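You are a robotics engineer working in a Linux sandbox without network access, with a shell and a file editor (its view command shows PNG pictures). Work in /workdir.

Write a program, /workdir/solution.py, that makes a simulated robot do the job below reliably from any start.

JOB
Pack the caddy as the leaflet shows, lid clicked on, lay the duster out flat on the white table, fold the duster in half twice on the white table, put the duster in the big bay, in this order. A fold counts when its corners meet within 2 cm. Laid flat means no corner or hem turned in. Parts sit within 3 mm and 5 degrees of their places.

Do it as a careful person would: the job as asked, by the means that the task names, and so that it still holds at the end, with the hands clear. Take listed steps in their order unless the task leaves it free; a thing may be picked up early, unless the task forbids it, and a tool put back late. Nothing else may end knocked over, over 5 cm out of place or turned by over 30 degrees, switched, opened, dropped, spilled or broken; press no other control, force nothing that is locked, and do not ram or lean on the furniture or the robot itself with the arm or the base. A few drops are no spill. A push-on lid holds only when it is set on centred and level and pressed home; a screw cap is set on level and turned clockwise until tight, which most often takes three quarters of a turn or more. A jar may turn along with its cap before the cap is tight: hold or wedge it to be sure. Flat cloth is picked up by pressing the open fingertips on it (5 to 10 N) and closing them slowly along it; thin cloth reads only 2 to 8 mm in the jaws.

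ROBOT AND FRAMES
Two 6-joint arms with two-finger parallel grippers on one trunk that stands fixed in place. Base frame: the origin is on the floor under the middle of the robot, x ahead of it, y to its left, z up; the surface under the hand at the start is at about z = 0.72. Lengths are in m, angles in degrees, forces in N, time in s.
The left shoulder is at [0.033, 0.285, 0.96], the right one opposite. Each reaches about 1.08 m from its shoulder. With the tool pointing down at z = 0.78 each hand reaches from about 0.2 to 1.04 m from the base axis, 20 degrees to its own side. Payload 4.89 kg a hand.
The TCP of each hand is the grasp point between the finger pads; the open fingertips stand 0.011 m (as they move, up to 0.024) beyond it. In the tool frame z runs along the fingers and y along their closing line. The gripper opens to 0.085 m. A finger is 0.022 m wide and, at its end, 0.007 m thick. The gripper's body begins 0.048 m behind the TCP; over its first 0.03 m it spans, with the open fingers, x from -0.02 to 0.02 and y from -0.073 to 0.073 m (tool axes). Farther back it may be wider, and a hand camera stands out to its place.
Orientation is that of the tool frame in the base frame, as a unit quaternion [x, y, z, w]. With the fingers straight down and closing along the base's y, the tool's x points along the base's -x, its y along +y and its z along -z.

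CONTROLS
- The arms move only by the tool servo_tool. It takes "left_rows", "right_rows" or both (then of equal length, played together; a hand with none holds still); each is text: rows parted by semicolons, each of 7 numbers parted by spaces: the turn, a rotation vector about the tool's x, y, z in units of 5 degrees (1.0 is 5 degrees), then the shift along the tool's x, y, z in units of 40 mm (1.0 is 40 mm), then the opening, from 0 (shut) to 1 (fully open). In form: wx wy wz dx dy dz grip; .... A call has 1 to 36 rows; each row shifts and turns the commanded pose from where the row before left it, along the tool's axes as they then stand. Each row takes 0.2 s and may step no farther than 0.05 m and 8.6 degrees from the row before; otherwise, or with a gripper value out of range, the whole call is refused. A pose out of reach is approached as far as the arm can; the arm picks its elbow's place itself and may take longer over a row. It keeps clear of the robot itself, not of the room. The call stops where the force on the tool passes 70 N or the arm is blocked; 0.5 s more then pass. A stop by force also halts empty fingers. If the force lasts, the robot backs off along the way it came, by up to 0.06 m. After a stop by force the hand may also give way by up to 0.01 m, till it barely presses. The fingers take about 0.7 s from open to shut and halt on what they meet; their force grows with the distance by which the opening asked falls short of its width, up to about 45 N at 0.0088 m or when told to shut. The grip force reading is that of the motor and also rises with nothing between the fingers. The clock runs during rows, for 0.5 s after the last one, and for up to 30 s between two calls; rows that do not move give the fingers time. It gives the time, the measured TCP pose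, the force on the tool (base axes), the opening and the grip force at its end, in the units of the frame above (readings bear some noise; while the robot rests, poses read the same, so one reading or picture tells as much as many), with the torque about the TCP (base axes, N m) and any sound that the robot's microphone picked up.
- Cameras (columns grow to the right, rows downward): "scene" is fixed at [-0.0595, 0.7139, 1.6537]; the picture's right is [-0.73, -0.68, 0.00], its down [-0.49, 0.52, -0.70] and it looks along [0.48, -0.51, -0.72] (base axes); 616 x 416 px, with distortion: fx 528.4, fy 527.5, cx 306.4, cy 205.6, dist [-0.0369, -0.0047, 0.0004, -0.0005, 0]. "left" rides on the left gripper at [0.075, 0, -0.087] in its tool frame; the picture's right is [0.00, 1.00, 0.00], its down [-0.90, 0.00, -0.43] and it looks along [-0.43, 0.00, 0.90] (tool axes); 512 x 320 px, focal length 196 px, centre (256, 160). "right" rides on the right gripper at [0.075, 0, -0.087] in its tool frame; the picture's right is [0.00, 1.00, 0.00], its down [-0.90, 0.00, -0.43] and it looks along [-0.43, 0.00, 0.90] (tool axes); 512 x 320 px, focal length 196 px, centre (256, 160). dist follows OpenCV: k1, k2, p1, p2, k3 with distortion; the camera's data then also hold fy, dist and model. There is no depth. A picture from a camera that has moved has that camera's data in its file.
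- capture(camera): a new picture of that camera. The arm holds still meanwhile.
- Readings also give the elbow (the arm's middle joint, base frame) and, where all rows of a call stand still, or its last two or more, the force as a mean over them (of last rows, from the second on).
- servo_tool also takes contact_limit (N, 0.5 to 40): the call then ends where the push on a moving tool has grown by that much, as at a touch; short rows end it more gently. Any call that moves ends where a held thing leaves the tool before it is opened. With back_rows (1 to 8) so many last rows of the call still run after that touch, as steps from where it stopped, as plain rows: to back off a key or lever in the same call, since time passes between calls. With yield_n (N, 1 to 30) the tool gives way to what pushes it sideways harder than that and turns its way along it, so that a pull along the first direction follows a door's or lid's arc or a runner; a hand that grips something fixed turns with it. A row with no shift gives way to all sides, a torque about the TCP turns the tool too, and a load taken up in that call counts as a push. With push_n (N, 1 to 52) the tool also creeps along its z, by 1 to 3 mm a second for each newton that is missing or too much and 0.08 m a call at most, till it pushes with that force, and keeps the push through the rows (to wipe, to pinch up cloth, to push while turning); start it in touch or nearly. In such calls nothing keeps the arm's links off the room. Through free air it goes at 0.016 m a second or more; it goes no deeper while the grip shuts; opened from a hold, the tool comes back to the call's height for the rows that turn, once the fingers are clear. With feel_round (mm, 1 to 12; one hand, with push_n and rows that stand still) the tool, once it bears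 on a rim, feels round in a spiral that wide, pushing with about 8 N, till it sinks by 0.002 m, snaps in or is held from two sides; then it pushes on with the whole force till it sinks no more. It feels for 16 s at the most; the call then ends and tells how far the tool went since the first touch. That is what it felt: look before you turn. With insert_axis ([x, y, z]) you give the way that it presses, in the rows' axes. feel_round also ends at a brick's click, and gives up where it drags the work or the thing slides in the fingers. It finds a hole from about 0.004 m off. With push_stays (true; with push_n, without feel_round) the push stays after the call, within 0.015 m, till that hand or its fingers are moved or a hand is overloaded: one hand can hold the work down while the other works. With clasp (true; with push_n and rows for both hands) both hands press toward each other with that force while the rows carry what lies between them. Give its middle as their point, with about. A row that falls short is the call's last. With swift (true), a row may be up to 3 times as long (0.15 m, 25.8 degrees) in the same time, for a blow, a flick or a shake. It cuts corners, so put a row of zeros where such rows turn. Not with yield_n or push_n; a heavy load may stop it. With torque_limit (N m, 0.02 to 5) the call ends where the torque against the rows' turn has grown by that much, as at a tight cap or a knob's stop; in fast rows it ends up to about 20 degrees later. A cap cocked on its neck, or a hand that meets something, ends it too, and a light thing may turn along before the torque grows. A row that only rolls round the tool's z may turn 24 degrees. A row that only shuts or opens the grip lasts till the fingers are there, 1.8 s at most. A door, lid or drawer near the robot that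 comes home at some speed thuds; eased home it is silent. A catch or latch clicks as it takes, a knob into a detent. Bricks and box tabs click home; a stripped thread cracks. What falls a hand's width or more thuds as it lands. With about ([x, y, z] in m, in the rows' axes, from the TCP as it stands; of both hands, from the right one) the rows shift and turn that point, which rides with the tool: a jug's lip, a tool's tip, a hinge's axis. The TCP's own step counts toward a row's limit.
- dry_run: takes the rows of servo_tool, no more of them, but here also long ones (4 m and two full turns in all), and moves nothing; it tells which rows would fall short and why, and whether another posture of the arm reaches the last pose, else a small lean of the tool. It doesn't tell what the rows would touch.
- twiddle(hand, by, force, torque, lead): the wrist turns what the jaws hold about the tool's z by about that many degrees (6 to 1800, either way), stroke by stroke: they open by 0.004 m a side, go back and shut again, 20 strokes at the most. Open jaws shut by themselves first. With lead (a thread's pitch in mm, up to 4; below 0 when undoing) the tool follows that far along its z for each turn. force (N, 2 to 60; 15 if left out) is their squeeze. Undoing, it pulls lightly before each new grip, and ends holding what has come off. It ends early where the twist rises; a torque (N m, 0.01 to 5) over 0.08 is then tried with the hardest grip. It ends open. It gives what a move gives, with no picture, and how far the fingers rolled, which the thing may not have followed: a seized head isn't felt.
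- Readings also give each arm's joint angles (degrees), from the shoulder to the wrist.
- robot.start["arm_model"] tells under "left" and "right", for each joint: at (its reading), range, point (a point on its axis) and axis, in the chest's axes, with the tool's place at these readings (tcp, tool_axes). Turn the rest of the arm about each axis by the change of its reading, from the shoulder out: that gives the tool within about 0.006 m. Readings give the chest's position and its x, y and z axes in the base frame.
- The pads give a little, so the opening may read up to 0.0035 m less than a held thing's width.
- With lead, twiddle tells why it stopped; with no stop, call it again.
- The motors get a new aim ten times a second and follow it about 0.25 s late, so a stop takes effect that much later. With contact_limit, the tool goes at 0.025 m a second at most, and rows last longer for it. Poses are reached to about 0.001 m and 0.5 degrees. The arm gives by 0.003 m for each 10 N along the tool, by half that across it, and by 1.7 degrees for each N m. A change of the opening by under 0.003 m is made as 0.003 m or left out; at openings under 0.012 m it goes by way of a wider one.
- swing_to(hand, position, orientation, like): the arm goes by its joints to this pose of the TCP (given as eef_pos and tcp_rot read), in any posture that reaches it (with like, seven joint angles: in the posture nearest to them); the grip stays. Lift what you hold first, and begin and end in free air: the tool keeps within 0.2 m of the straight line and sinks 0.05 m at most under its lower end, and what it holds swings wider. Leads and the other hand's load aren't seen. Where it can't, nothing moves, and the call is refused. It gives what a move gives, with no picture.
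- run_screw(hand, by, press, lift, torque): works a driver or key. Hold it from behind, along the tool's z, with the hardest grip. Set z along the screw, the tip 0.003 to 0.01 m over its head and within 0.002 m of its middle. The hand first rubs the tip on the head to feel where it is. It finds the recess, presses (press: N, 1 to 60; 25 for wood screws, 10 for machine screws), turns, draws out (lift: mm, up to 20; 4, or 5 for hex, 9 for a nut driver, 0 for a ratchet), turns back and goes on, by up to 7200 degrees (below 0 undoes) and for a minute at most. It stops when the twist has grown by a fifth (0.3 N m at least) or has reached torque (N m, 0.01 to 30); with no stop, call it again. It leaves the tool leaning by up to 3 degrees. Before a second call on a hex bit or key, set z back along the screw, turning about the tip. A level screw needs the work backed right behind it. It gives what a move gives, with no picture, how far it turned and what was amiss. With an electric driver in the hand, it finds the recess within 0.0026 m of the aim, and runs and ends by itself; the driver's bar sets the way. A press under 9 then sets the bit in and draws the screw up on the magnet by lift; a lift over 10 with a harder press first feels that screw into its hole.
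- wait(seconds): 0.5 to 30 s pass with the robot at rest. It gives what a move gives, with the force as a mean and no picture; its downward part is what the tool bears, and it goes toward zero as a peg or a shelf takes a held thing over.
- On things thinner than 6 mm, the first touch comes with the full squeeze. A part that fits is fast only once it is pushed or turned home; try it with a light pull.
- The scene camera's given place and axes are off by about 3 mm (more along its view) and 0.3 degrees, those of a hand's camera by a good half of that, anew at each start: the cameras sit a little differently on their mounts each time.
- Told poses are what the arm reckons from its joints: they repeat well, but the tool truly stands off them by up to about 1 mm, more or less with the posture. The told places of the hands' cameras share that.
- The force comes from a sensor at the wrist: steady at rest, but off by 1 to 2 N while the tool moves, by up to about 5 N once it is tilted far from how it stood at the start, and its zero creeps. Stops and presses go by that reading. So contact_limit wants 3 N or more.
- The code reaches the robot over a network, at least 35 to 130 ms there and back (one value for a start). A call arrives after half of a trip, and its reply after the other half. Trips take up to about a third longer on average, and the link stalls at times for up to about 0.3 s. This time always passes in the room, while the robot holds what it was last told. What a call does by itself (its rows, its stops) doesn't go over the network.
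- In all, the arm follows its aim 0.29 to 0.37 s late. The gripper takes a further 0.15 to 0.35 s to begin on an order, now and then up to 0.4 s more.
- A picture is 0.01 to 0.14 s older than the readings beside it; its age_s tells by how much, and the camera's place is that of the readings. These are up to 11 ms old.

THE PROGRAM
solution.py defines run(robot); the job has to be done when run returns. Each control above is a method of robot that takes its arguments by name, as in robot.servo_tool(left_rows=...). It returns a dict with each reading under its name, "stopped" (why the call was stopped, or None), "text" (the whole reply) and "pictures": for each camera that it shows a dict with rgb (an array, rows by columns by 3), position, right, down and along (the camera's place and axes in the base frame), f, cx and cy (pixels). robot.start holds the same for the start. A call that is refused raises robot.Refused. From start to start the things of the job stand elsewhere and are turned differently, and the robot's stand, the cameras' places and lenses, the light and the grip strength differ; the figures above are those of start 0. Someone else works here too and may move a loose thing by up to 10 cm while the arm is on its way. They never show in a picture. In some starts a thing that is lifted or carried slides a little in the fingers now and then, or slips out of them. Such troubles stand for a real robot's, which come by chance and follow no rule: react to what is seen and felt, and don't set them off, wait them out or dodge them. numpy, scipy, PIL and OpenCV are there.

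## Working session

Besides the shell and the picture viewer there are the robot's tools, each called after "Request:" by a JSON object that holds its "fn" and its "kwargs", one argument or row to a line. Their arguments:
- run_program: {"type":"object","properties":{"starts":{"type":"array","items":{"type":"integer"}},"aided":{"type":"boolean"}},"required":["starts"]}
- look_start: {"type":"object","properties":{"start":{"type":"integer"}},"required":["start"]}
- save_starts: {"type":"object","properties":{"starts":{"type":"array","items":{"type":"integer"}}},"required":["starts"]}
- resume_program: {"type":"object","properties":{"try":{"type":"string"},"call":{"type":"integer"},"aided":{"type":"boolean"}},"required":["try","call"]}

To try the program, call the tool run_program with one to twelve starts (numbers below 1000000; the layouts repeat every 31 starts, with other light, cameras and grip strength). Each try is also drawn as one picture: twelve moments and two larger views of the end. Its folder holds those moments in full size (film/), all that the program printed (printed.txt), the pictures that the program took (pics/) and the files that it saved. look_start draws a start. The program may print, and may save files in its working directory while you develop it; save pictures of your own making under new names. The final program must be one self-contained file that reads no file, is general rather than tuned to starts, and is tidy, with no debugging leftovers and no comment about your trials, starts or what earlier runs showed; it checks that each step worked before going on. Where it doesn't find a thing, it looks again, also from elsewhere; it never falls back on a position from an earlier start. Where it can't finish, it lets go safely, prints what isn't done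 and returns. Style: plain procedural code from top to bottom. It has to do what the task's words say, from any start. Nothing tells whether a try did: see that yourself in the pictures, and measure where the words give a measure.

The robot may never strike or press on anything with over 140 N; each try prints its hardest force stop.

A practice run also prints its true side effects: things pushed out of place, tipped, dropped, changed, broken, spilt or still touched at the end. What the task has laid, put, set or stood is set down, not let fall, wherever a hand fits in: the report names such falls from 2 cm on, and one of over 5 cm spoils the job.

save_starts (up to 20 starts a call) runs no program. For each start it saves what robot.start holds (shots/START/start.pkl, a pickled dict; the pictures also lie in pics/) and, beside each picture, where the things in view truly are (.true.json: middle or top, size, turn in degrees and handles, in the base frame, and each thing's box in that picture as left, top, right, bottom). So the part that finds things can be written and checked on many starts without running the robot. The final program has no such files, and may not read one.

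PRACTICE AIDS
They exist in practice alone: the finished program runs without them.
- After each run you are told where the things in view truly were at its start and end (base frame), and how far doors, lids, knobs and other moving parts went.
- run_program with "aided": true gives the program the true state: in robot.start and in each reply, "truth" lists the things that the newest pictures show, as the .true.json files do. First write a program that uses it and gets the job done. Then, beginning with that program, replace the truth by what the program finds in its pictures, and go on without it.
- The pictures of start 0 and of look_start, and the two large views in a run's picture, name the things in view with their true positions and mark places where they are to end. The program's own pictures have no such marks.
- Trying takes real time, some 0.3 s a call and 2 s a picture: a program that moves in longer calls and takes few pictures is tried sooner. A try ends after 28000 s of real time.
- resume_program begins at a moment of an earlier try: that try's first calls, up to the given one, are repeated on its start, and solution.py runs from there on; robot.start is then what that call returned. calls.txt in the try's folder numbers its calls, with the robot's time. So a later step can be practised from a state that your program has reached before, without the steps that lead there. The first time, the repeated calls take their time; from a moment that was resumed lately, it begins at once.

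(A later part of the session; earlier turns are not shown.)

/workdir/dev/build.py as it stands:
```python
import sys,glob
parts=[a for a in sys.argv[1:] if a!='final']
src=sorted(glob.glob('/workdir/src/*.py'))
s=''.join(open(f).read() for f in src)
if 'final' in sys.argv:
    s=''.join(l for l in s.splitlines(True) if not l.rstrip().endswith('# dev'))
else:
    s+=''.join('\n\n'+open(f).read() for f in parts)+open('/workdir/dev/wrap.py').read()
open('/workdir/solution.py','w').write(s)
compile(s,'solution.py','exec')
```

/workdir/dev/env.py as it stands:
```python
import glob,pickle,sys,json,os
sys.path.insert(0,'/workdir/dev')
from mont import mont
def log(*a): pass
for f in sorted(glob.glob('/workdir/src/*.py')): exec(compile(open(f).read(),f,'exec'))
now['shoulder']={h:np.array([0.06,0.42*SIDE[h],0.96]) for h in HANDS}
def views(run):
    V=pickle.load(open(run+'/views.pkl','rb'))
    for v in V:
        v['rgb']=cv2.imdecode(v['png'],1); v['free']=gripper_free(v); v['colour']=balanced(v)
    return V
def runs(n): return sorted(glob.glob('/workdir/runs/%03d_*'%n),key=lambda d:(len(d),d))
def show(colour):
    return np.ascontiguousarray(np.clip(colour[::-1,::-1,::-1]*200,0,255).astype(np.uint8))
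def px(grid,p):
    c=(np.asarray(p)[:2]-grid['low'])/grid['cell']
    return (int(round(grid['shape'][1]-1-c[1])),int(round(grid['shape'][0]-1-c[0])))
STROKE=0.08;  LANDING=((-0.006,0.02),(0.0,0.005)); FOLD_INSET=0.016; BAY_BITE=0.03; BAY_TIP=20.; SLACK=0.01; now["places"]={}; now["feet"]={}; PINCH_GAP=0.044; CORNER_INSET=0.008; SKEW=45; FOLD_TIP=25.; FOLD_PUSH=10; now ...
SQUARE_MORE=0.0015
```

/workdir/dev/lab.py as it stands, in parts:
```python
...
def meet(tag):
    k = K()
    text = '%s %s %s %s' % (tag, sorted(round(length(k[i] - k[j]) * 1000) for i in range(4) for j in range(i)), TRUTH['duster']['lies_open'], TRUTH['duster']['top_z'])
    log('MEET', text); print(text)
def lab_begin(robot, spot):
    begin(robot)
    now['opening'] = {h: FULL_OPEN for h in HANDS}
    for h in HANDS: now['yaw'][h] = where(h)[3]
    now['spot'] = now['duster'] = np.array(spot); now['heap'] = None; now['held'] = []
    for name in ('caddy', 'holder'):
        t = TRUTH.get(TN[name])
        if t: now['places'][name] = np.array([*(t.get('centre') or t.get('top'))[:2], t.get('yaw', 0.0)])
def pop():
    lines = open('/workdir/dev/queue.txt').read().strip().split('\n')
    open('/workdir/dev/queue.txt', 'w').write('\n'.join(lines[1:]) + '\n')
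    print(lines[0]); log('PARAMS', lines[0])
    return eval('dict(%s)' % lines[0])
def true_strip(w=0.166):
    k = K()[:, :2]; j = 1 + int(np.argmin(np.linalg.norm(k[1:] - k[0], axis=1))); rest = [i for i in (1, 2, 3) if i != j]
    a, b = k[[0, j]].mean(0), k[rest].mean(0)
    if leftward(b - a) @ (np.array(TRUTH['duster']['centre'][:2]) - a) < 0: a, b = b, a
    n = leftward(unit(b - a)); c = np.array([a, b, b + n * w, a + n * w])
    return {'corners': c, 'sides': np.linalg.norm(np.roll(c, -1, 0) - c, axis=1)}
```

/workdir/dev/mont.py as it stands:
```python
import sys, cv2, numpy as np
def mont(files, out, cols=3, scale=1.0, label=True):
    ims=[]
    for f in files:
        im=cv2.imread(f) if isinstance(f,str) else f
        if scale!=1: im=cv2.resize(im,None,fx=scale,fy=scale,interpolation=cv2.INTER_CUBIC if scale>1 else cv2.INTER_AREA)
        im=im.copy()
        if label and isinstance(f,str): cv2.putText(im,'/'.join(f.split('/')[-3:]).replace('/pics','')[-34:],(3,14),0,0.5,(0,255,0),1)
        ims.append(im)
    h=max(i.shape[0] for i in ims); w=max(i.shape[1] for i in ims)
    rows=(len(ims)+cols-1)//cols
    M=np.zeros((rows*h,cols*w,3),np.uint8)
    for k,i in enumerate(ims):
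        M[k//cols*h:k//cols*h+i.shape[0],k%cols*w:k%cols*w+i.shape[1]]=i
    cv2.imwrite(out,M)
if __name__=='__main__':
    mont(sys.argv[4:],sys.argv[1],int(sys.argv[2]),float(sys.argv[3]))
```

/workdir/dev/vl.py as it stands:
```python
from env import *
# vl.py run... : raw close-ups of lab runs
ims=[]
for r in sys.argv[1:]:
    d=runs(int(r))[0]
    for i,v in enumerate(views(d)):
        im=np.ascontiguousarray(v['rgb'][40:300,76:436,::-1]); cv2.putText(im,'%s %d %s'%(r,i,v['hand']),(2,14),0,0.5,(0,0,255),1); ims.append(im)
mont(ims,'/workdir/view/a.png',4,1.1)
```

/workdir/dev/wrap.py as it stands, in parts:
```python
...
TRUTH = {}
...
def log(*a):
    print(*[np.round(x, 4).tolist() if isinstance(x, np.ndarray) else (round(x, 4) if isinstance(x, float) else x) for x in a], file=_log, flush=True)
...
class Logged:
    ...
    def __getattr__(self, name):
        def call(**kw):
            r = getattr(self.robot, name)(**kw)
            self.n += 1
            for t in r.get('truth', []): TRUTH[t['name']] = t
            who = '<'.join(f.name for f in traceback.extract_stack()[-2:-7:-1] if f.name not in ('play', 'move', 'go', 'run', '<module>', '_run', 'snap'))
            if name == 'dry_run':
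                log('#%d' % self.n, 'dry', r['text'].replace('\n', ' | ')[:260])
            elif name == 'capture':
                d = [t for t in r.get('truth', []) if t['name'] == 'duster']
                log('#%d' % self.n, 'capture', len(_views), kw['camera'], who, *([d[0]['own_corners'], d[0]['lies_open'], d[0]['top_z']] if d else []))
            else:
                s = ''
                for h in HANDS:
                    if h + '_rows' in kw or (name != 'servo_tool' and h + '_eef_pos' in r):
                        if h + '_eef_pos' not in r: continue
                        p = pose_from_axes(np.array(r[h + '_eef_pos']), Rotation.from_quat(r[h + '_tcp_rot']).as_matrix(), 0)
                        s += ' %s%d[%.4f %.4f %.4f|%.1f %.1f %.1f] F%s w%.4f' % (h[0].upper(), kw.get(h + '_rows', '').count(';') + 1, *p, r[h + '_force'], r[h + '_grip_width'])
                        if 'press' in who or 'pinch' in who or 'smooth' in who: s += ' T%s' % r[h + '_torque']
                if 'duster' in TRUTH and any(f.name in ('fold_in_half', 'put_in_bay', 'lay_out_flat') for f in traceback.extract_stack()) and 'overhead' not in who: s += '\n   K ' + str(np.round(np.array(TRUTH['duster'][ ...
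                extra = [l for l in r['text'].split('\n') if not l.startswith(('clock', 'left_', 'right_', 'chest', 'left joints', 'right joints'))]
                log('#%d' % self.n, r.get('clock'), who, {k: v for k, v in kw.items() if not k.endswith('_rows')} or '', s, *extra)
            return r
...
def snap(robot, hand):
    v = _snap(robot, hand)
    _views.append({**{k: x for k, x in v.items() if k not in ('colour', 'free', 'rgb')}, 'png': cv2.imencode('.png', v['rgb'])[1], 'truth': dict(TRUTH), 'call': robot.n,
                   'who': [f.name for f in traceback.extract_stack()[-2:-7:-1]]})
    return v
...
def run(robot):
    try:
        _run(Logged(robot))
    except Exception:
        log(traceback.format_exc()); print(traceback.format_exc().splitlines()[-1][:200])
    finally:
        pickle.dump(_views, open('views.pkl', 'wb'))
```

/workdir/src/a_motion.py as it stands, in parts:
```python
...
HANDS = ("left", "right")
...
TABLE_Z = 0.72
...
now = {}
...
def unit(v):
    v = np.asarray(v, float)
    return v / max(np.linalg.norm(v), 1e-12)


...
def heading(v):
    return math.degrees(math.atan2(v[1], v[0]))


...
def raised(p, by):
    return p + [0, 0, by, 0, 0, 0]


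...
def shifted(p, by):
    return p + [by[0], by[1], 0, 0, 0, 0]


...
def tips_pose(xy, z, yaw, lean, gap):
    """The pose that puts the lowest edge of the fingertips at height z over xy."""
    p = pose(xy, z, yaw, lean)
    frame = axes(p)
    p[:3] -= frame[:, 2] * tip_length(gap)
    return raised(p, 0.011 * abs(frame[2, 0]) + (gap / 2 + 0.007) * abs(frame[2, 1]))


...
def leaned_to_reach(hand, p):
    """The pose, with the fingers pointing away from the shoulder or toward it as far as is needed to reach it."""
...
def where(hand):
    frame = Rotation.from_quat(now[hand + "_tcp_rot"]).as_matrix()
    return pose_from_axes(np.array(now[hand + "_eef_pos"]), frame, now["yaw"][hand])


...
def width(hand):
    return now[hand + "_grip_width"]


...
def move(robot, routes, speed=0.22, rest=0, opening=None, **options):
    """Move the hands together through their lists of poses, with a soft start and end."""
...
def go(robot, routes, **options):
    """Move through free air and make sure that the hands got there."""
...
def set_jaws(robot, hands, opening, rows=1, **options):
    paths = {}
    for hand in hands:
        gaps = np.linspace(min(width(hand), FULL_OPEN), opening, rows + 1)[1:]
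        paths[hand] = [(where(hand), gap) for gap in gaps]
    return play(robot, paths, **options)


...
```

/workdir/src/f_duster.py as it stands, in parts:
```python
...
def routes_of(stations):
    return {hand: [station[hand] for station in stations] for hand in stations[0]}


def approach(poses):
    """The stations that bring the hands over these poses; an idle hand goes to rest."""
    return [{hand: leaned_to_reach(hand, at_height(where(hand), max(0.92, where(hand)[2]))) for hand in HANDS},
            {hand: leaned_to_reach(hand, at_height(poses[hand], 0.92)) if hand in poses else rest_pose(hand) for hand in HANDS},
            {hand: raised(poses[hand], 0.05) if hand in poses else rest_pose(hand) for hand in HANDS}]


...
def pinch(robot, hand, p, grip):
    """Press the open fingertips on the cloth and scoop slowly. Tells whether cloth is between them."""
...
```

View /workdir/view/a.png

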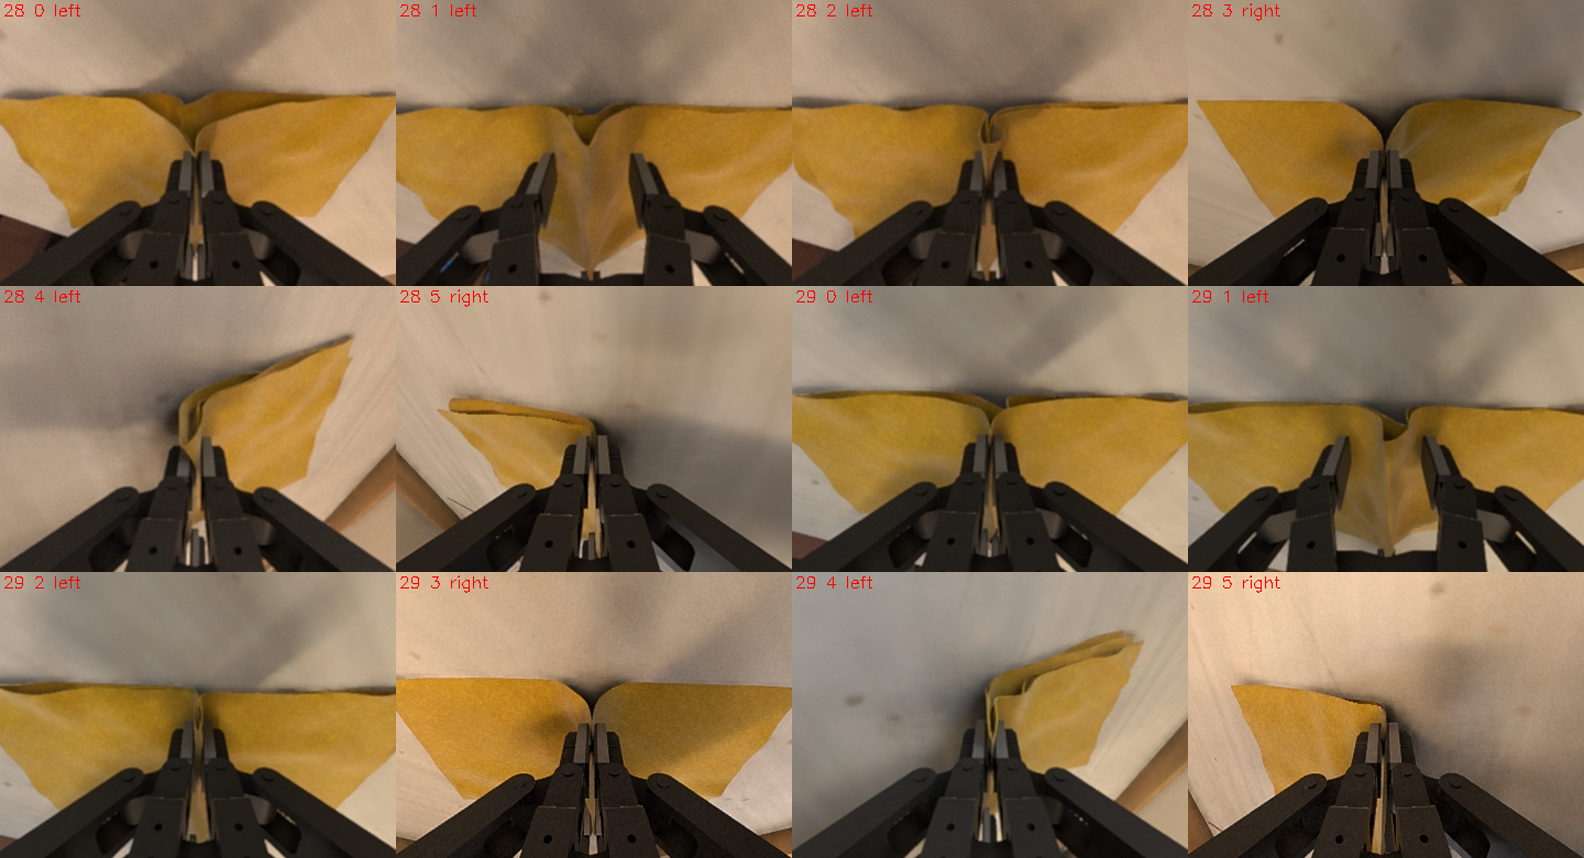

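```bash
cd /workdir; cat > dev/fl <<'P'
#!/usr/bin/env python3
# fl run... : corners through a lab run, in the frame of the two hands (across the fold line, along it, z)
import sys,re,glob,numpy as np
for r in sys.argv[1:]:
    L=open(glob.glob('/workdir/runs/%03d_*/log.txt'%int(r))[0]).read().split('\n'); P={}; last=None; print(r,L[0])
    for k,l in enumerate(L):
        if not l.startswith('#'): continue
        for h,v,w in re.findall(r' ([LR])\d+\[([^|]*)\|[^\]]*\] F\[[^\]]*\] w(\S+)',l): P[h]=np.array([float(x) for x in v.split()])*1000; P[h+'w']=float(w)*1000
        m=re.search(r'\[\[0\..*?\]\]',l) if 'capture' in l else re.search(r'\[\[.*?\]\]',L[k+1]) if L[k+1].startswith('   K') else None
        if not m or 'L' not in P or 'R' not in P: continue
        K=np.array(eval(m.group()),float); K=K*1000 if K.max()<5 else K
        m=(P['L']+P['R'])/2; a=(P['L']-P['R'])[:2]; a/=np.linalg.norm(a); b=np.array([a[1],-a[0]])
        out=' '.join('(%4d %4d %3d)'%((q[:2]-m[:2])@b,(q[:2]-m[:2])@a,q[2]-720) for q in K)
        if out!=last: print('  %-12s w%4.1f %4.1f z%3d'%(l.split()[2].split('<')[0][:12],P['Lw'],P['Rw'],m[2]-744),out)
        last=out
P
chmod +x dev/fl; sed -i "s/if 'duster' in TRUTH and any(f.name in ('fold_in_half', 'put_in_bay', 'lay_out_flat') for f in traceback.extract_stack()) and/if 'duster' in TRUTH and not any(f.name == 'pack_caddy' for f in traceback.extract_stack()) and/" dev/wrap.py; dev/fl 28 29; cd dev; python3 - <<'P'
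from env import *
ims=[]
for r,i in ((28,2),(28,4),(29,2),(29,4)):
    v=views(runs(r)[0])[i]; ims.append(np.ascontiguousarray(v['rgb'][60:240,130:400,::-1]))
mont(ims,'/workdir/view/a.png',2,2.8)
P
```

```text
28 PARAMS gM=0.04, gO=0.032, h=0.035, down=0.025
  0            w 1.9  3.2 z 40 (-151   71   1) (-138   77   1) ( 141   85   1) ( 143   83   1)
  1            w44.0  3.2 z 28 (-151   73   1) (-139   80   1) ( 140   89   1) ( 143   87   1)
  2            w 2.9  3.2 z 28 (-141   75   1) (-124   83   1) ( 130   93   1) ( 133   91   1)
  3            w 2.9  3.2 z 28 (-141   75   1) (-124   84   1) ( 130   93   1) ( 133   91   1)
  4            w 3.5  3.5 z 11 ( 156   92   1) ( 130  104   1) ( 139  112   2) ( 142  110   1)
29 PARAMS gM=0.04, gO=0.032, h=0.02, down=0.02
  0            w 2.0  2.5 z 26 (-142   79   1) ( 144   75   2) ( 158   74   1) (-145   78   1)
  1            w43.5  2.5 z 16 (-141   82   1) ( 145   77   2) ( 157   75   1) (-144   81   1)
  2            w 2.7  2.5 z 16 (-126   88   1) ( 132   83   2) ( 146   81   1) (-130   88   1)
  4            w 2.7  2.7 z 10 ( 120  103   1) ( 136   93   4) ( 151   92   1) ( 133   99   2)
```

View /workdir/view/a.png

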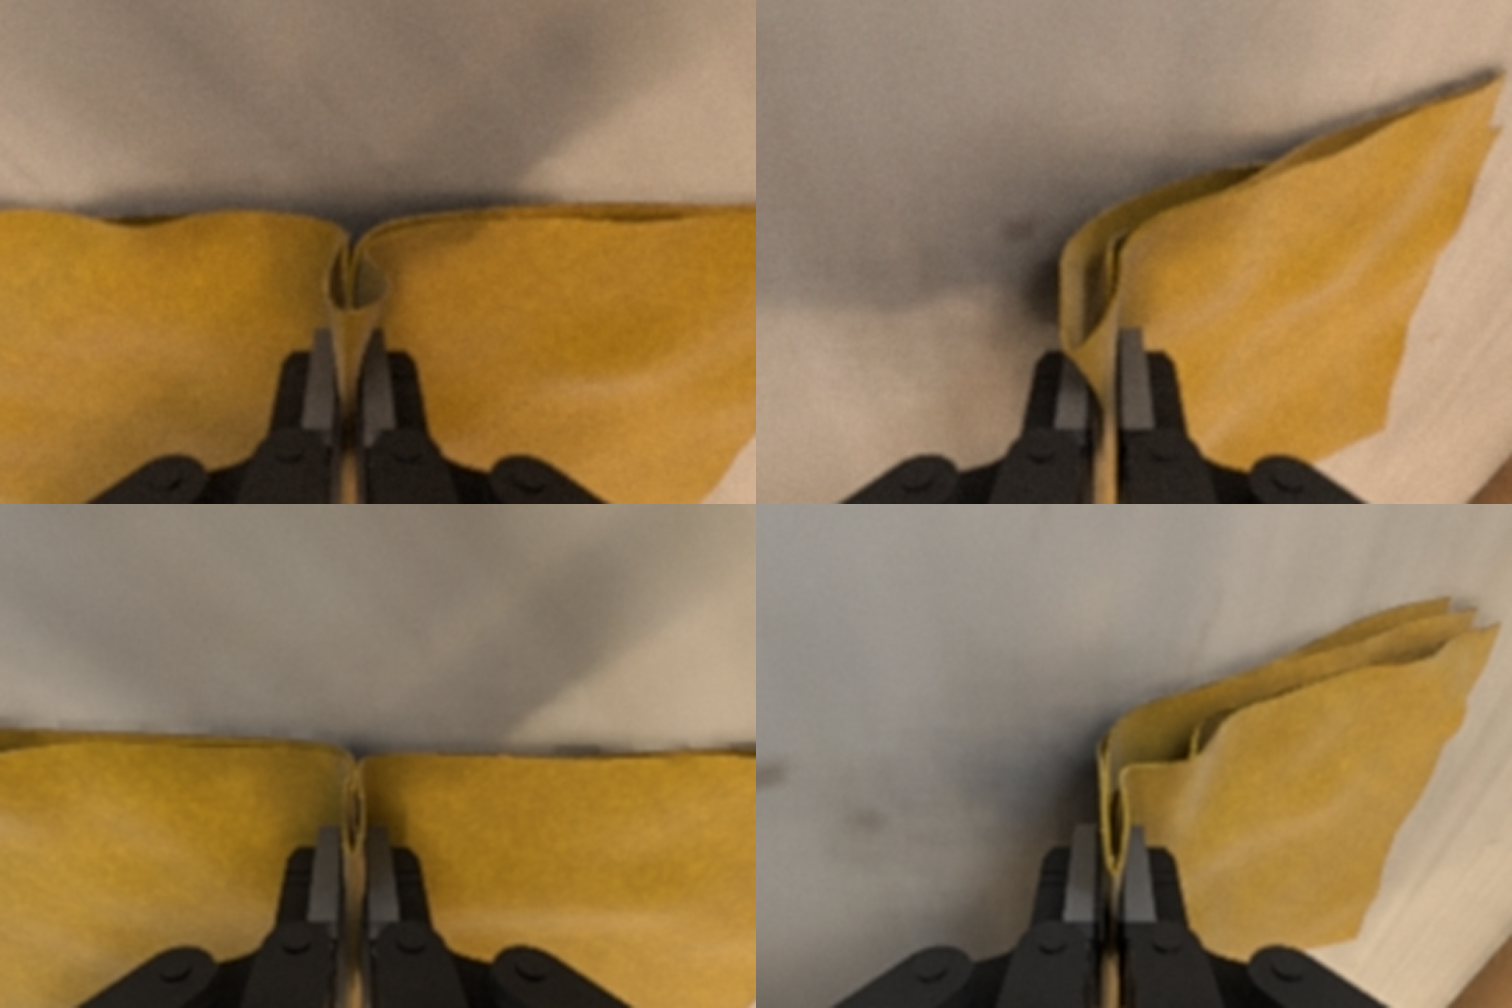

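```bash
cd /workdir
cat > dev/x10.py <<'P'
def run(robot):
    global PINCH_PUSH
    V = pop()
    lab_begin(robot, [0.6713, -0.1453] if TRUTH['white table']['top'][0] > 0.7 else [0.4709, -0.1977])
    PINCH_PUSH = V.get('push', 8); bite = V.get('bite', 0.03); inset = V.get('inset', 0.015); apart = V.get('apart', 10); tip = V.get('tip', 25); tilt = V.get('tilt', 4)
    c = true_strip(0.163)['corners']
    ends = [((c[0], c[3]), (c[1], c[2])), ((c[1], c[2]), (c[0], c[3]))]
    ends.sort(key=lambda e: -e[0][0][0] * V.get('far', 1))
    (held, goal) = ends[0]; way = unit(goal[0] - held[0])
    order = np.argsort([-p[1] for p in held]); held = {h: held[i] for h, i in zip(HANDS, order)}; goal = {h: goal[i] for h, i in zip(HANDS, order)}
    O = HANDS[list(order).index(0)]
    side = {h: unit(held[h] - held[o]) for h, o in zip(HANDS, HANDS[::-1])}
    gap = bite + 0.012; grips = {}; starts = {}; stations = []
    for h in HANDS:
        yaw = heading(-side[h]); at = held[h] - side[h] * inset + way * bite
        grips[h] = {'at': at, 'out': -way, 'gap': gap, 'scoop': True}
        starts[h] = tips_pose(at, TABLE_Z + 0.008, yaw, -side[h] * apart * V.get('lean0', 0) + way * tilt, gap)
    def poses(share, z, tipped):
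        return {h: leaned_to_reach(h, tips_pose(grips[h]['at'] + (goal[h] - side[h] * (inset + 0.002) - way * (bite + V.get('short', 0.0)) - grips[h]['at']) * share, z, starts[h][3], -side[h] * apart - way * tipped, 0.0)) for h in HANDS}
    now['opening'] = {h: gap for h in HANDS}
    k0 = K()
    def tell(tag):
        k = K(); d = k[:, :2] - goal[O]
        print(tag, 'along', np.round(d @ way * 1000).astype(int).tolist(), 'across', np.round(d @ side[O] * 1000).astype(int).tolist(), 'z', np.round(k[:, 2] * 1000 - 720).astype(int).tolist(), 'w %.1f %.1f' % (width(O) * 1000, width('left' if O == 'right' else 'right') * 1000))
    tell('start')
    away = {h: tips_pose(grips[h]['at'], TABLE_Z + 0.05, starts[h][3], -side[h] * 2 * apart, gap) for h in HANDS}
    go(robot, routes_of(approach({h: raised(away[h], -0.04) for h in HANDS})))
    for h in HANDS:
        pinch(robot, h, starts[h], grips[h]); snap(robot, h)
        go(robot, {h: tips_pose(grips[h]['at'], TABLE_Z + 0.008, starts[h][3], -side[h] * apart * (2 if h == 'left' else 1), 0.0)})
    tell('pinched')
    top = V.get('top', 0.11)
    arc = [poses((1 - math.cos(a)) / 2, TABLE_Z + 0.012 + top * math.sin(a), tip * a / math.pi) for a in np.linspace(0, math.pi, 9)[1:]]
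    go(robot, routes_of(arc[:4]), speed=0.1); snap(robot, O); tell('top')
    go(robot, routes_of(arc[4:]), speed=0.1, rest=1); snap(robot, O); tell('landed')
    set_jaws(robot, HANDS, V.get('open', 0.02)); snap(robot, O); tell('opened')
    move(robot, {h: [raised(shifted(where(h), way * ahead), up) for ahead, up in V.get('off', ((0.016, 0.012), (0.025, 0.07)))] for h in HANDS}, speed=0.08, rest=2)
    snap(robot, O); tell('off'); meet('fold2')
P
python3 dev/build.py dev/lab.py dev/x10.py; cat > dev/queue.txt <<'P'
far=1
far=1, tip=40
P
```

```text
(no output)
```

Request:
{"fn": "resume_program", "kwargs": {
  "try": "runs/019_start173",
  "call": 238,
  "aided": true
}}

```text
start 173: the program ran to its end; ended at 517 s after 2 calls; force stops 0; side effects: none; picture: runs/030_start173/film.png
truly, at the start (base frame, m): little wax tin middle [0.769, -0.009, 0.736], turned 12.0 degrees; cork block middle [0.633, 0.043, 0.735], turned -10.0 degrees; dark filler stick middle [0.778, 0.097, 0.755], turned -105.0 degrees; wax brush middle [0.73, 0.109, 0.767], turned -105.0 degrees; red wax lid middle [0.54, 0.081, 0.725], turned 111.0 degrees; duster middle [0.73, -0.173, 0.743], its own corners [[0.766, -0.186, 0.721], [0.723, -0.273, 0.721], [0.75, -0.15, 0.776], [0.714, -0.075, 0.721]], 20% lying open; white table top [0.767, -0.01, 0.72], turned -90.0 degrees; big bay top [0.694, 0.26, 0.725], turned -90.0 degrees; polishing caddy middle [0.658, 0.26, 0.734], turned -90.0 degrees; brush holder middle [0.754, 0.103, 0.73], turned -105.0 degrees; caddy leaflet middle [0.927, 0.359, 0.853], turned -90.0 degrees
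truly, at the end (base frame, m): little wax tin middle [0.543, 0.329, 0.742], turned -29.0 degrees; cork block middle [0.542, 0.266, 0.741], turned -90.0 degrees; dark filler stick middle [0.542, 0.217, 0.756], turned 180.0 degrees; wax brush middle [0.543, 0.176, 0.768], turned -125.0 degrees; red wax lid middle [0.543, 0.329, 0.758], turned 90.0 degrees; duster middle [0.68, -0.15, 0.722], its own corners [[0.607, 0.017, 0.721], [0.617, 0.018, 0.721], [0.855, -0.212, 0.722], [0.852, -0.212, 0.721]], 50% lying open; white table top [0.767, -0.01, 0.72], turned -90.0 degrees; big bay top [0.694, 0.259, 0.725], turned -90.0 degrees; brush holder middle [0.754, 0.103, 0.73], turned -105.0 degrees
far=1
start along [3, -3, -334, -332] across [-4, 4, 1, -1] z [1, 1, 2, 1] w 85.1 85.1
<run_path>.Trouble: the arm did not get where it was sent
```

Request:
{"fn": "resume_program", "kwargs": {
  "try": "runs/018_start155",
  "call": 287,
  "aided": true
}}

```text
start 155: the program ran to its end; ended at 640 s after 19 calls; force stops 0; side effects: none; picture: runs/031_start155/film.png
truly, at the start (base frame, m): little wax tin middle [0.292, 0.03, 0.736], turned 120.0 degrees; cork block middle [0.388, 0.03, 0.735], turned -6.0 degrees; dark filler stick middle [0.547, 0.043, 0.755], turned -90.0 degrees; wax brush middle [0.497, 0.043, 0.767], turned -90.0 degrees; red wax lid middle [0.557, -0.063, 0.725], turned 7.0 degrees; duster middle [0.465, -0.226, 0.744], its own corners [[0.505, -0.272, 0.721], [0.454, -0.365, 0.721], [0.537, -0.259, 0.735], [0.399, -0.083, 0.721]], 21% lying open; white table top [0.517, -0.06, 0.72], turned -90.0 degrees; big bay top [0.444, 0.21, 0.725], turned -90.0 degrees; caddy leaflet middle [0.718, 0.28, 0.853],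 turned -92.0 degrees; brush holder middle [0.522, 0.043, 0.73], turned -90.0 degrees; polishing caddy middle [0.408, 0.21, 0.734], turned -90.0 degrees
truly, at the end (base frame, m): little wax tin middle [0.297, 0.28, 0.742], turned 98.0 degrees; cork block middle [0.296, 0.217, 0.741], turned -90.0 degrees; dark filler stick middle [0.296, 0.167, 0.756], turned 179.0 degrees; wax brush middle [0.296, 0.126, 0.768], turned -116.0 degrees; red wax lid middle [0.297, 0.28, 0.758], turned -14.0 degrees; duster middle [0.424, -0.138, 0.725], its own corners [[0.42, -0.035, 0.722], [0.419, -0.019, 0.723], [0.449, -0.188, 0.732], [0.42, -0.035, 0.721]], 28% lying open; white table top [0.517, -0.06, 0.72], turned -90.0 degrees; big bay top [0.446, 0.209, 0.725], turned -90.0 degrees; brush holder middle [0.522, 0.043, 0.73], turned -90.0 degrees; polishing caddy middle [0.41, 0.209, 0.734], turned -90.0 degrees; caddy leaflet middle [0.718, 0.28, 0.853], turned -92.0 degrees
far=1, tip=40
start along [0, -328, -334, 0] across [1, -1, 1, -1] z [1, 2, 1, 1] w 84.8 85.3
pinched along [-4, -302, -327, -4] across [0, -9, -4, -1] z [1, 24, 1, 1] w 2.0 1.5
top along [-4, -162, -195, -4] across [0, -10, -105, -1] z [1, 138, 13, 1] w 2.0 1.5
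landed along [-3, -22, -131, -3] across [-1, -12, -90, -1] z [2, 29, 11, 1] w 2.0 1.5
opened along [-3, -15, -131, -2] across [-1, 3, -90, -1] z [2, 31, 12, 1] w 20.0 20.5
off along [-3, 9, -131, -3] across [-1, 10, -90, -1] z [2, 3, 12, 1] w 20.0 20.5
fold2 [1, 16, 16, 156, 156, 172] 0.28 0.756
```

```bash
cd /workdir/dev; python3 vl.py 30 31
```

```text
(no output)
```

View /workdir/view/a.png

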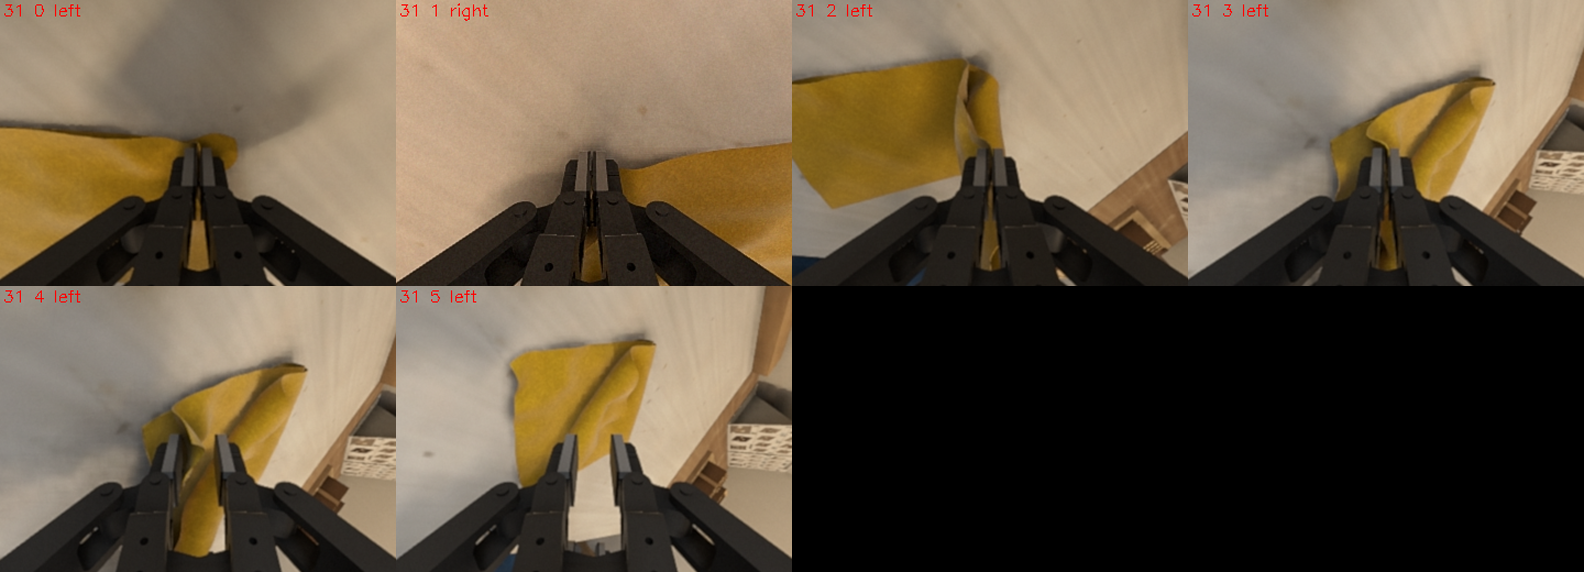

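```bash
cd /workdir; wc -l src/*.py dev/*.py
```

```text
   258 src/a_motion.py
   109 src/b_pictures.py
   380 src/c_things.py
   518 src/d_packing.py
    93 src/e_duster_look.py
   498 src/f_duster.py
    10 dev/build.py
    26 dev/ch.py
    15 dev/e.py
     5 dev/ed.py
    19 dev/env.py
    28 dev/geo.py
    18 dev/heaps.py
    28 dev/lab.py
    10 dev/lay.py
    80 dev/lib0.py
    17 dev/mont.py
    11 dev/pk.py
    16 dev/t.py
    19 dev/tab.py
    31 dev/tips.py
    21 dev/vc.py
     8 dev/vl.py
    15 dev/vo.py
     8 dev/vr.py
    12 dev/vz.py
    62 dev/wrap.py
    93 dev/x1.py
    38 dev/x10.py
   111 dev/x2.py
    90 dev/x3.py
    18 dev/x4.py
    50 dev/x5.py
     5 dev/x6.py
    22 dev/x7.py
    24 dev/x8.py
    30 dev/x9.py
  2796 total
```

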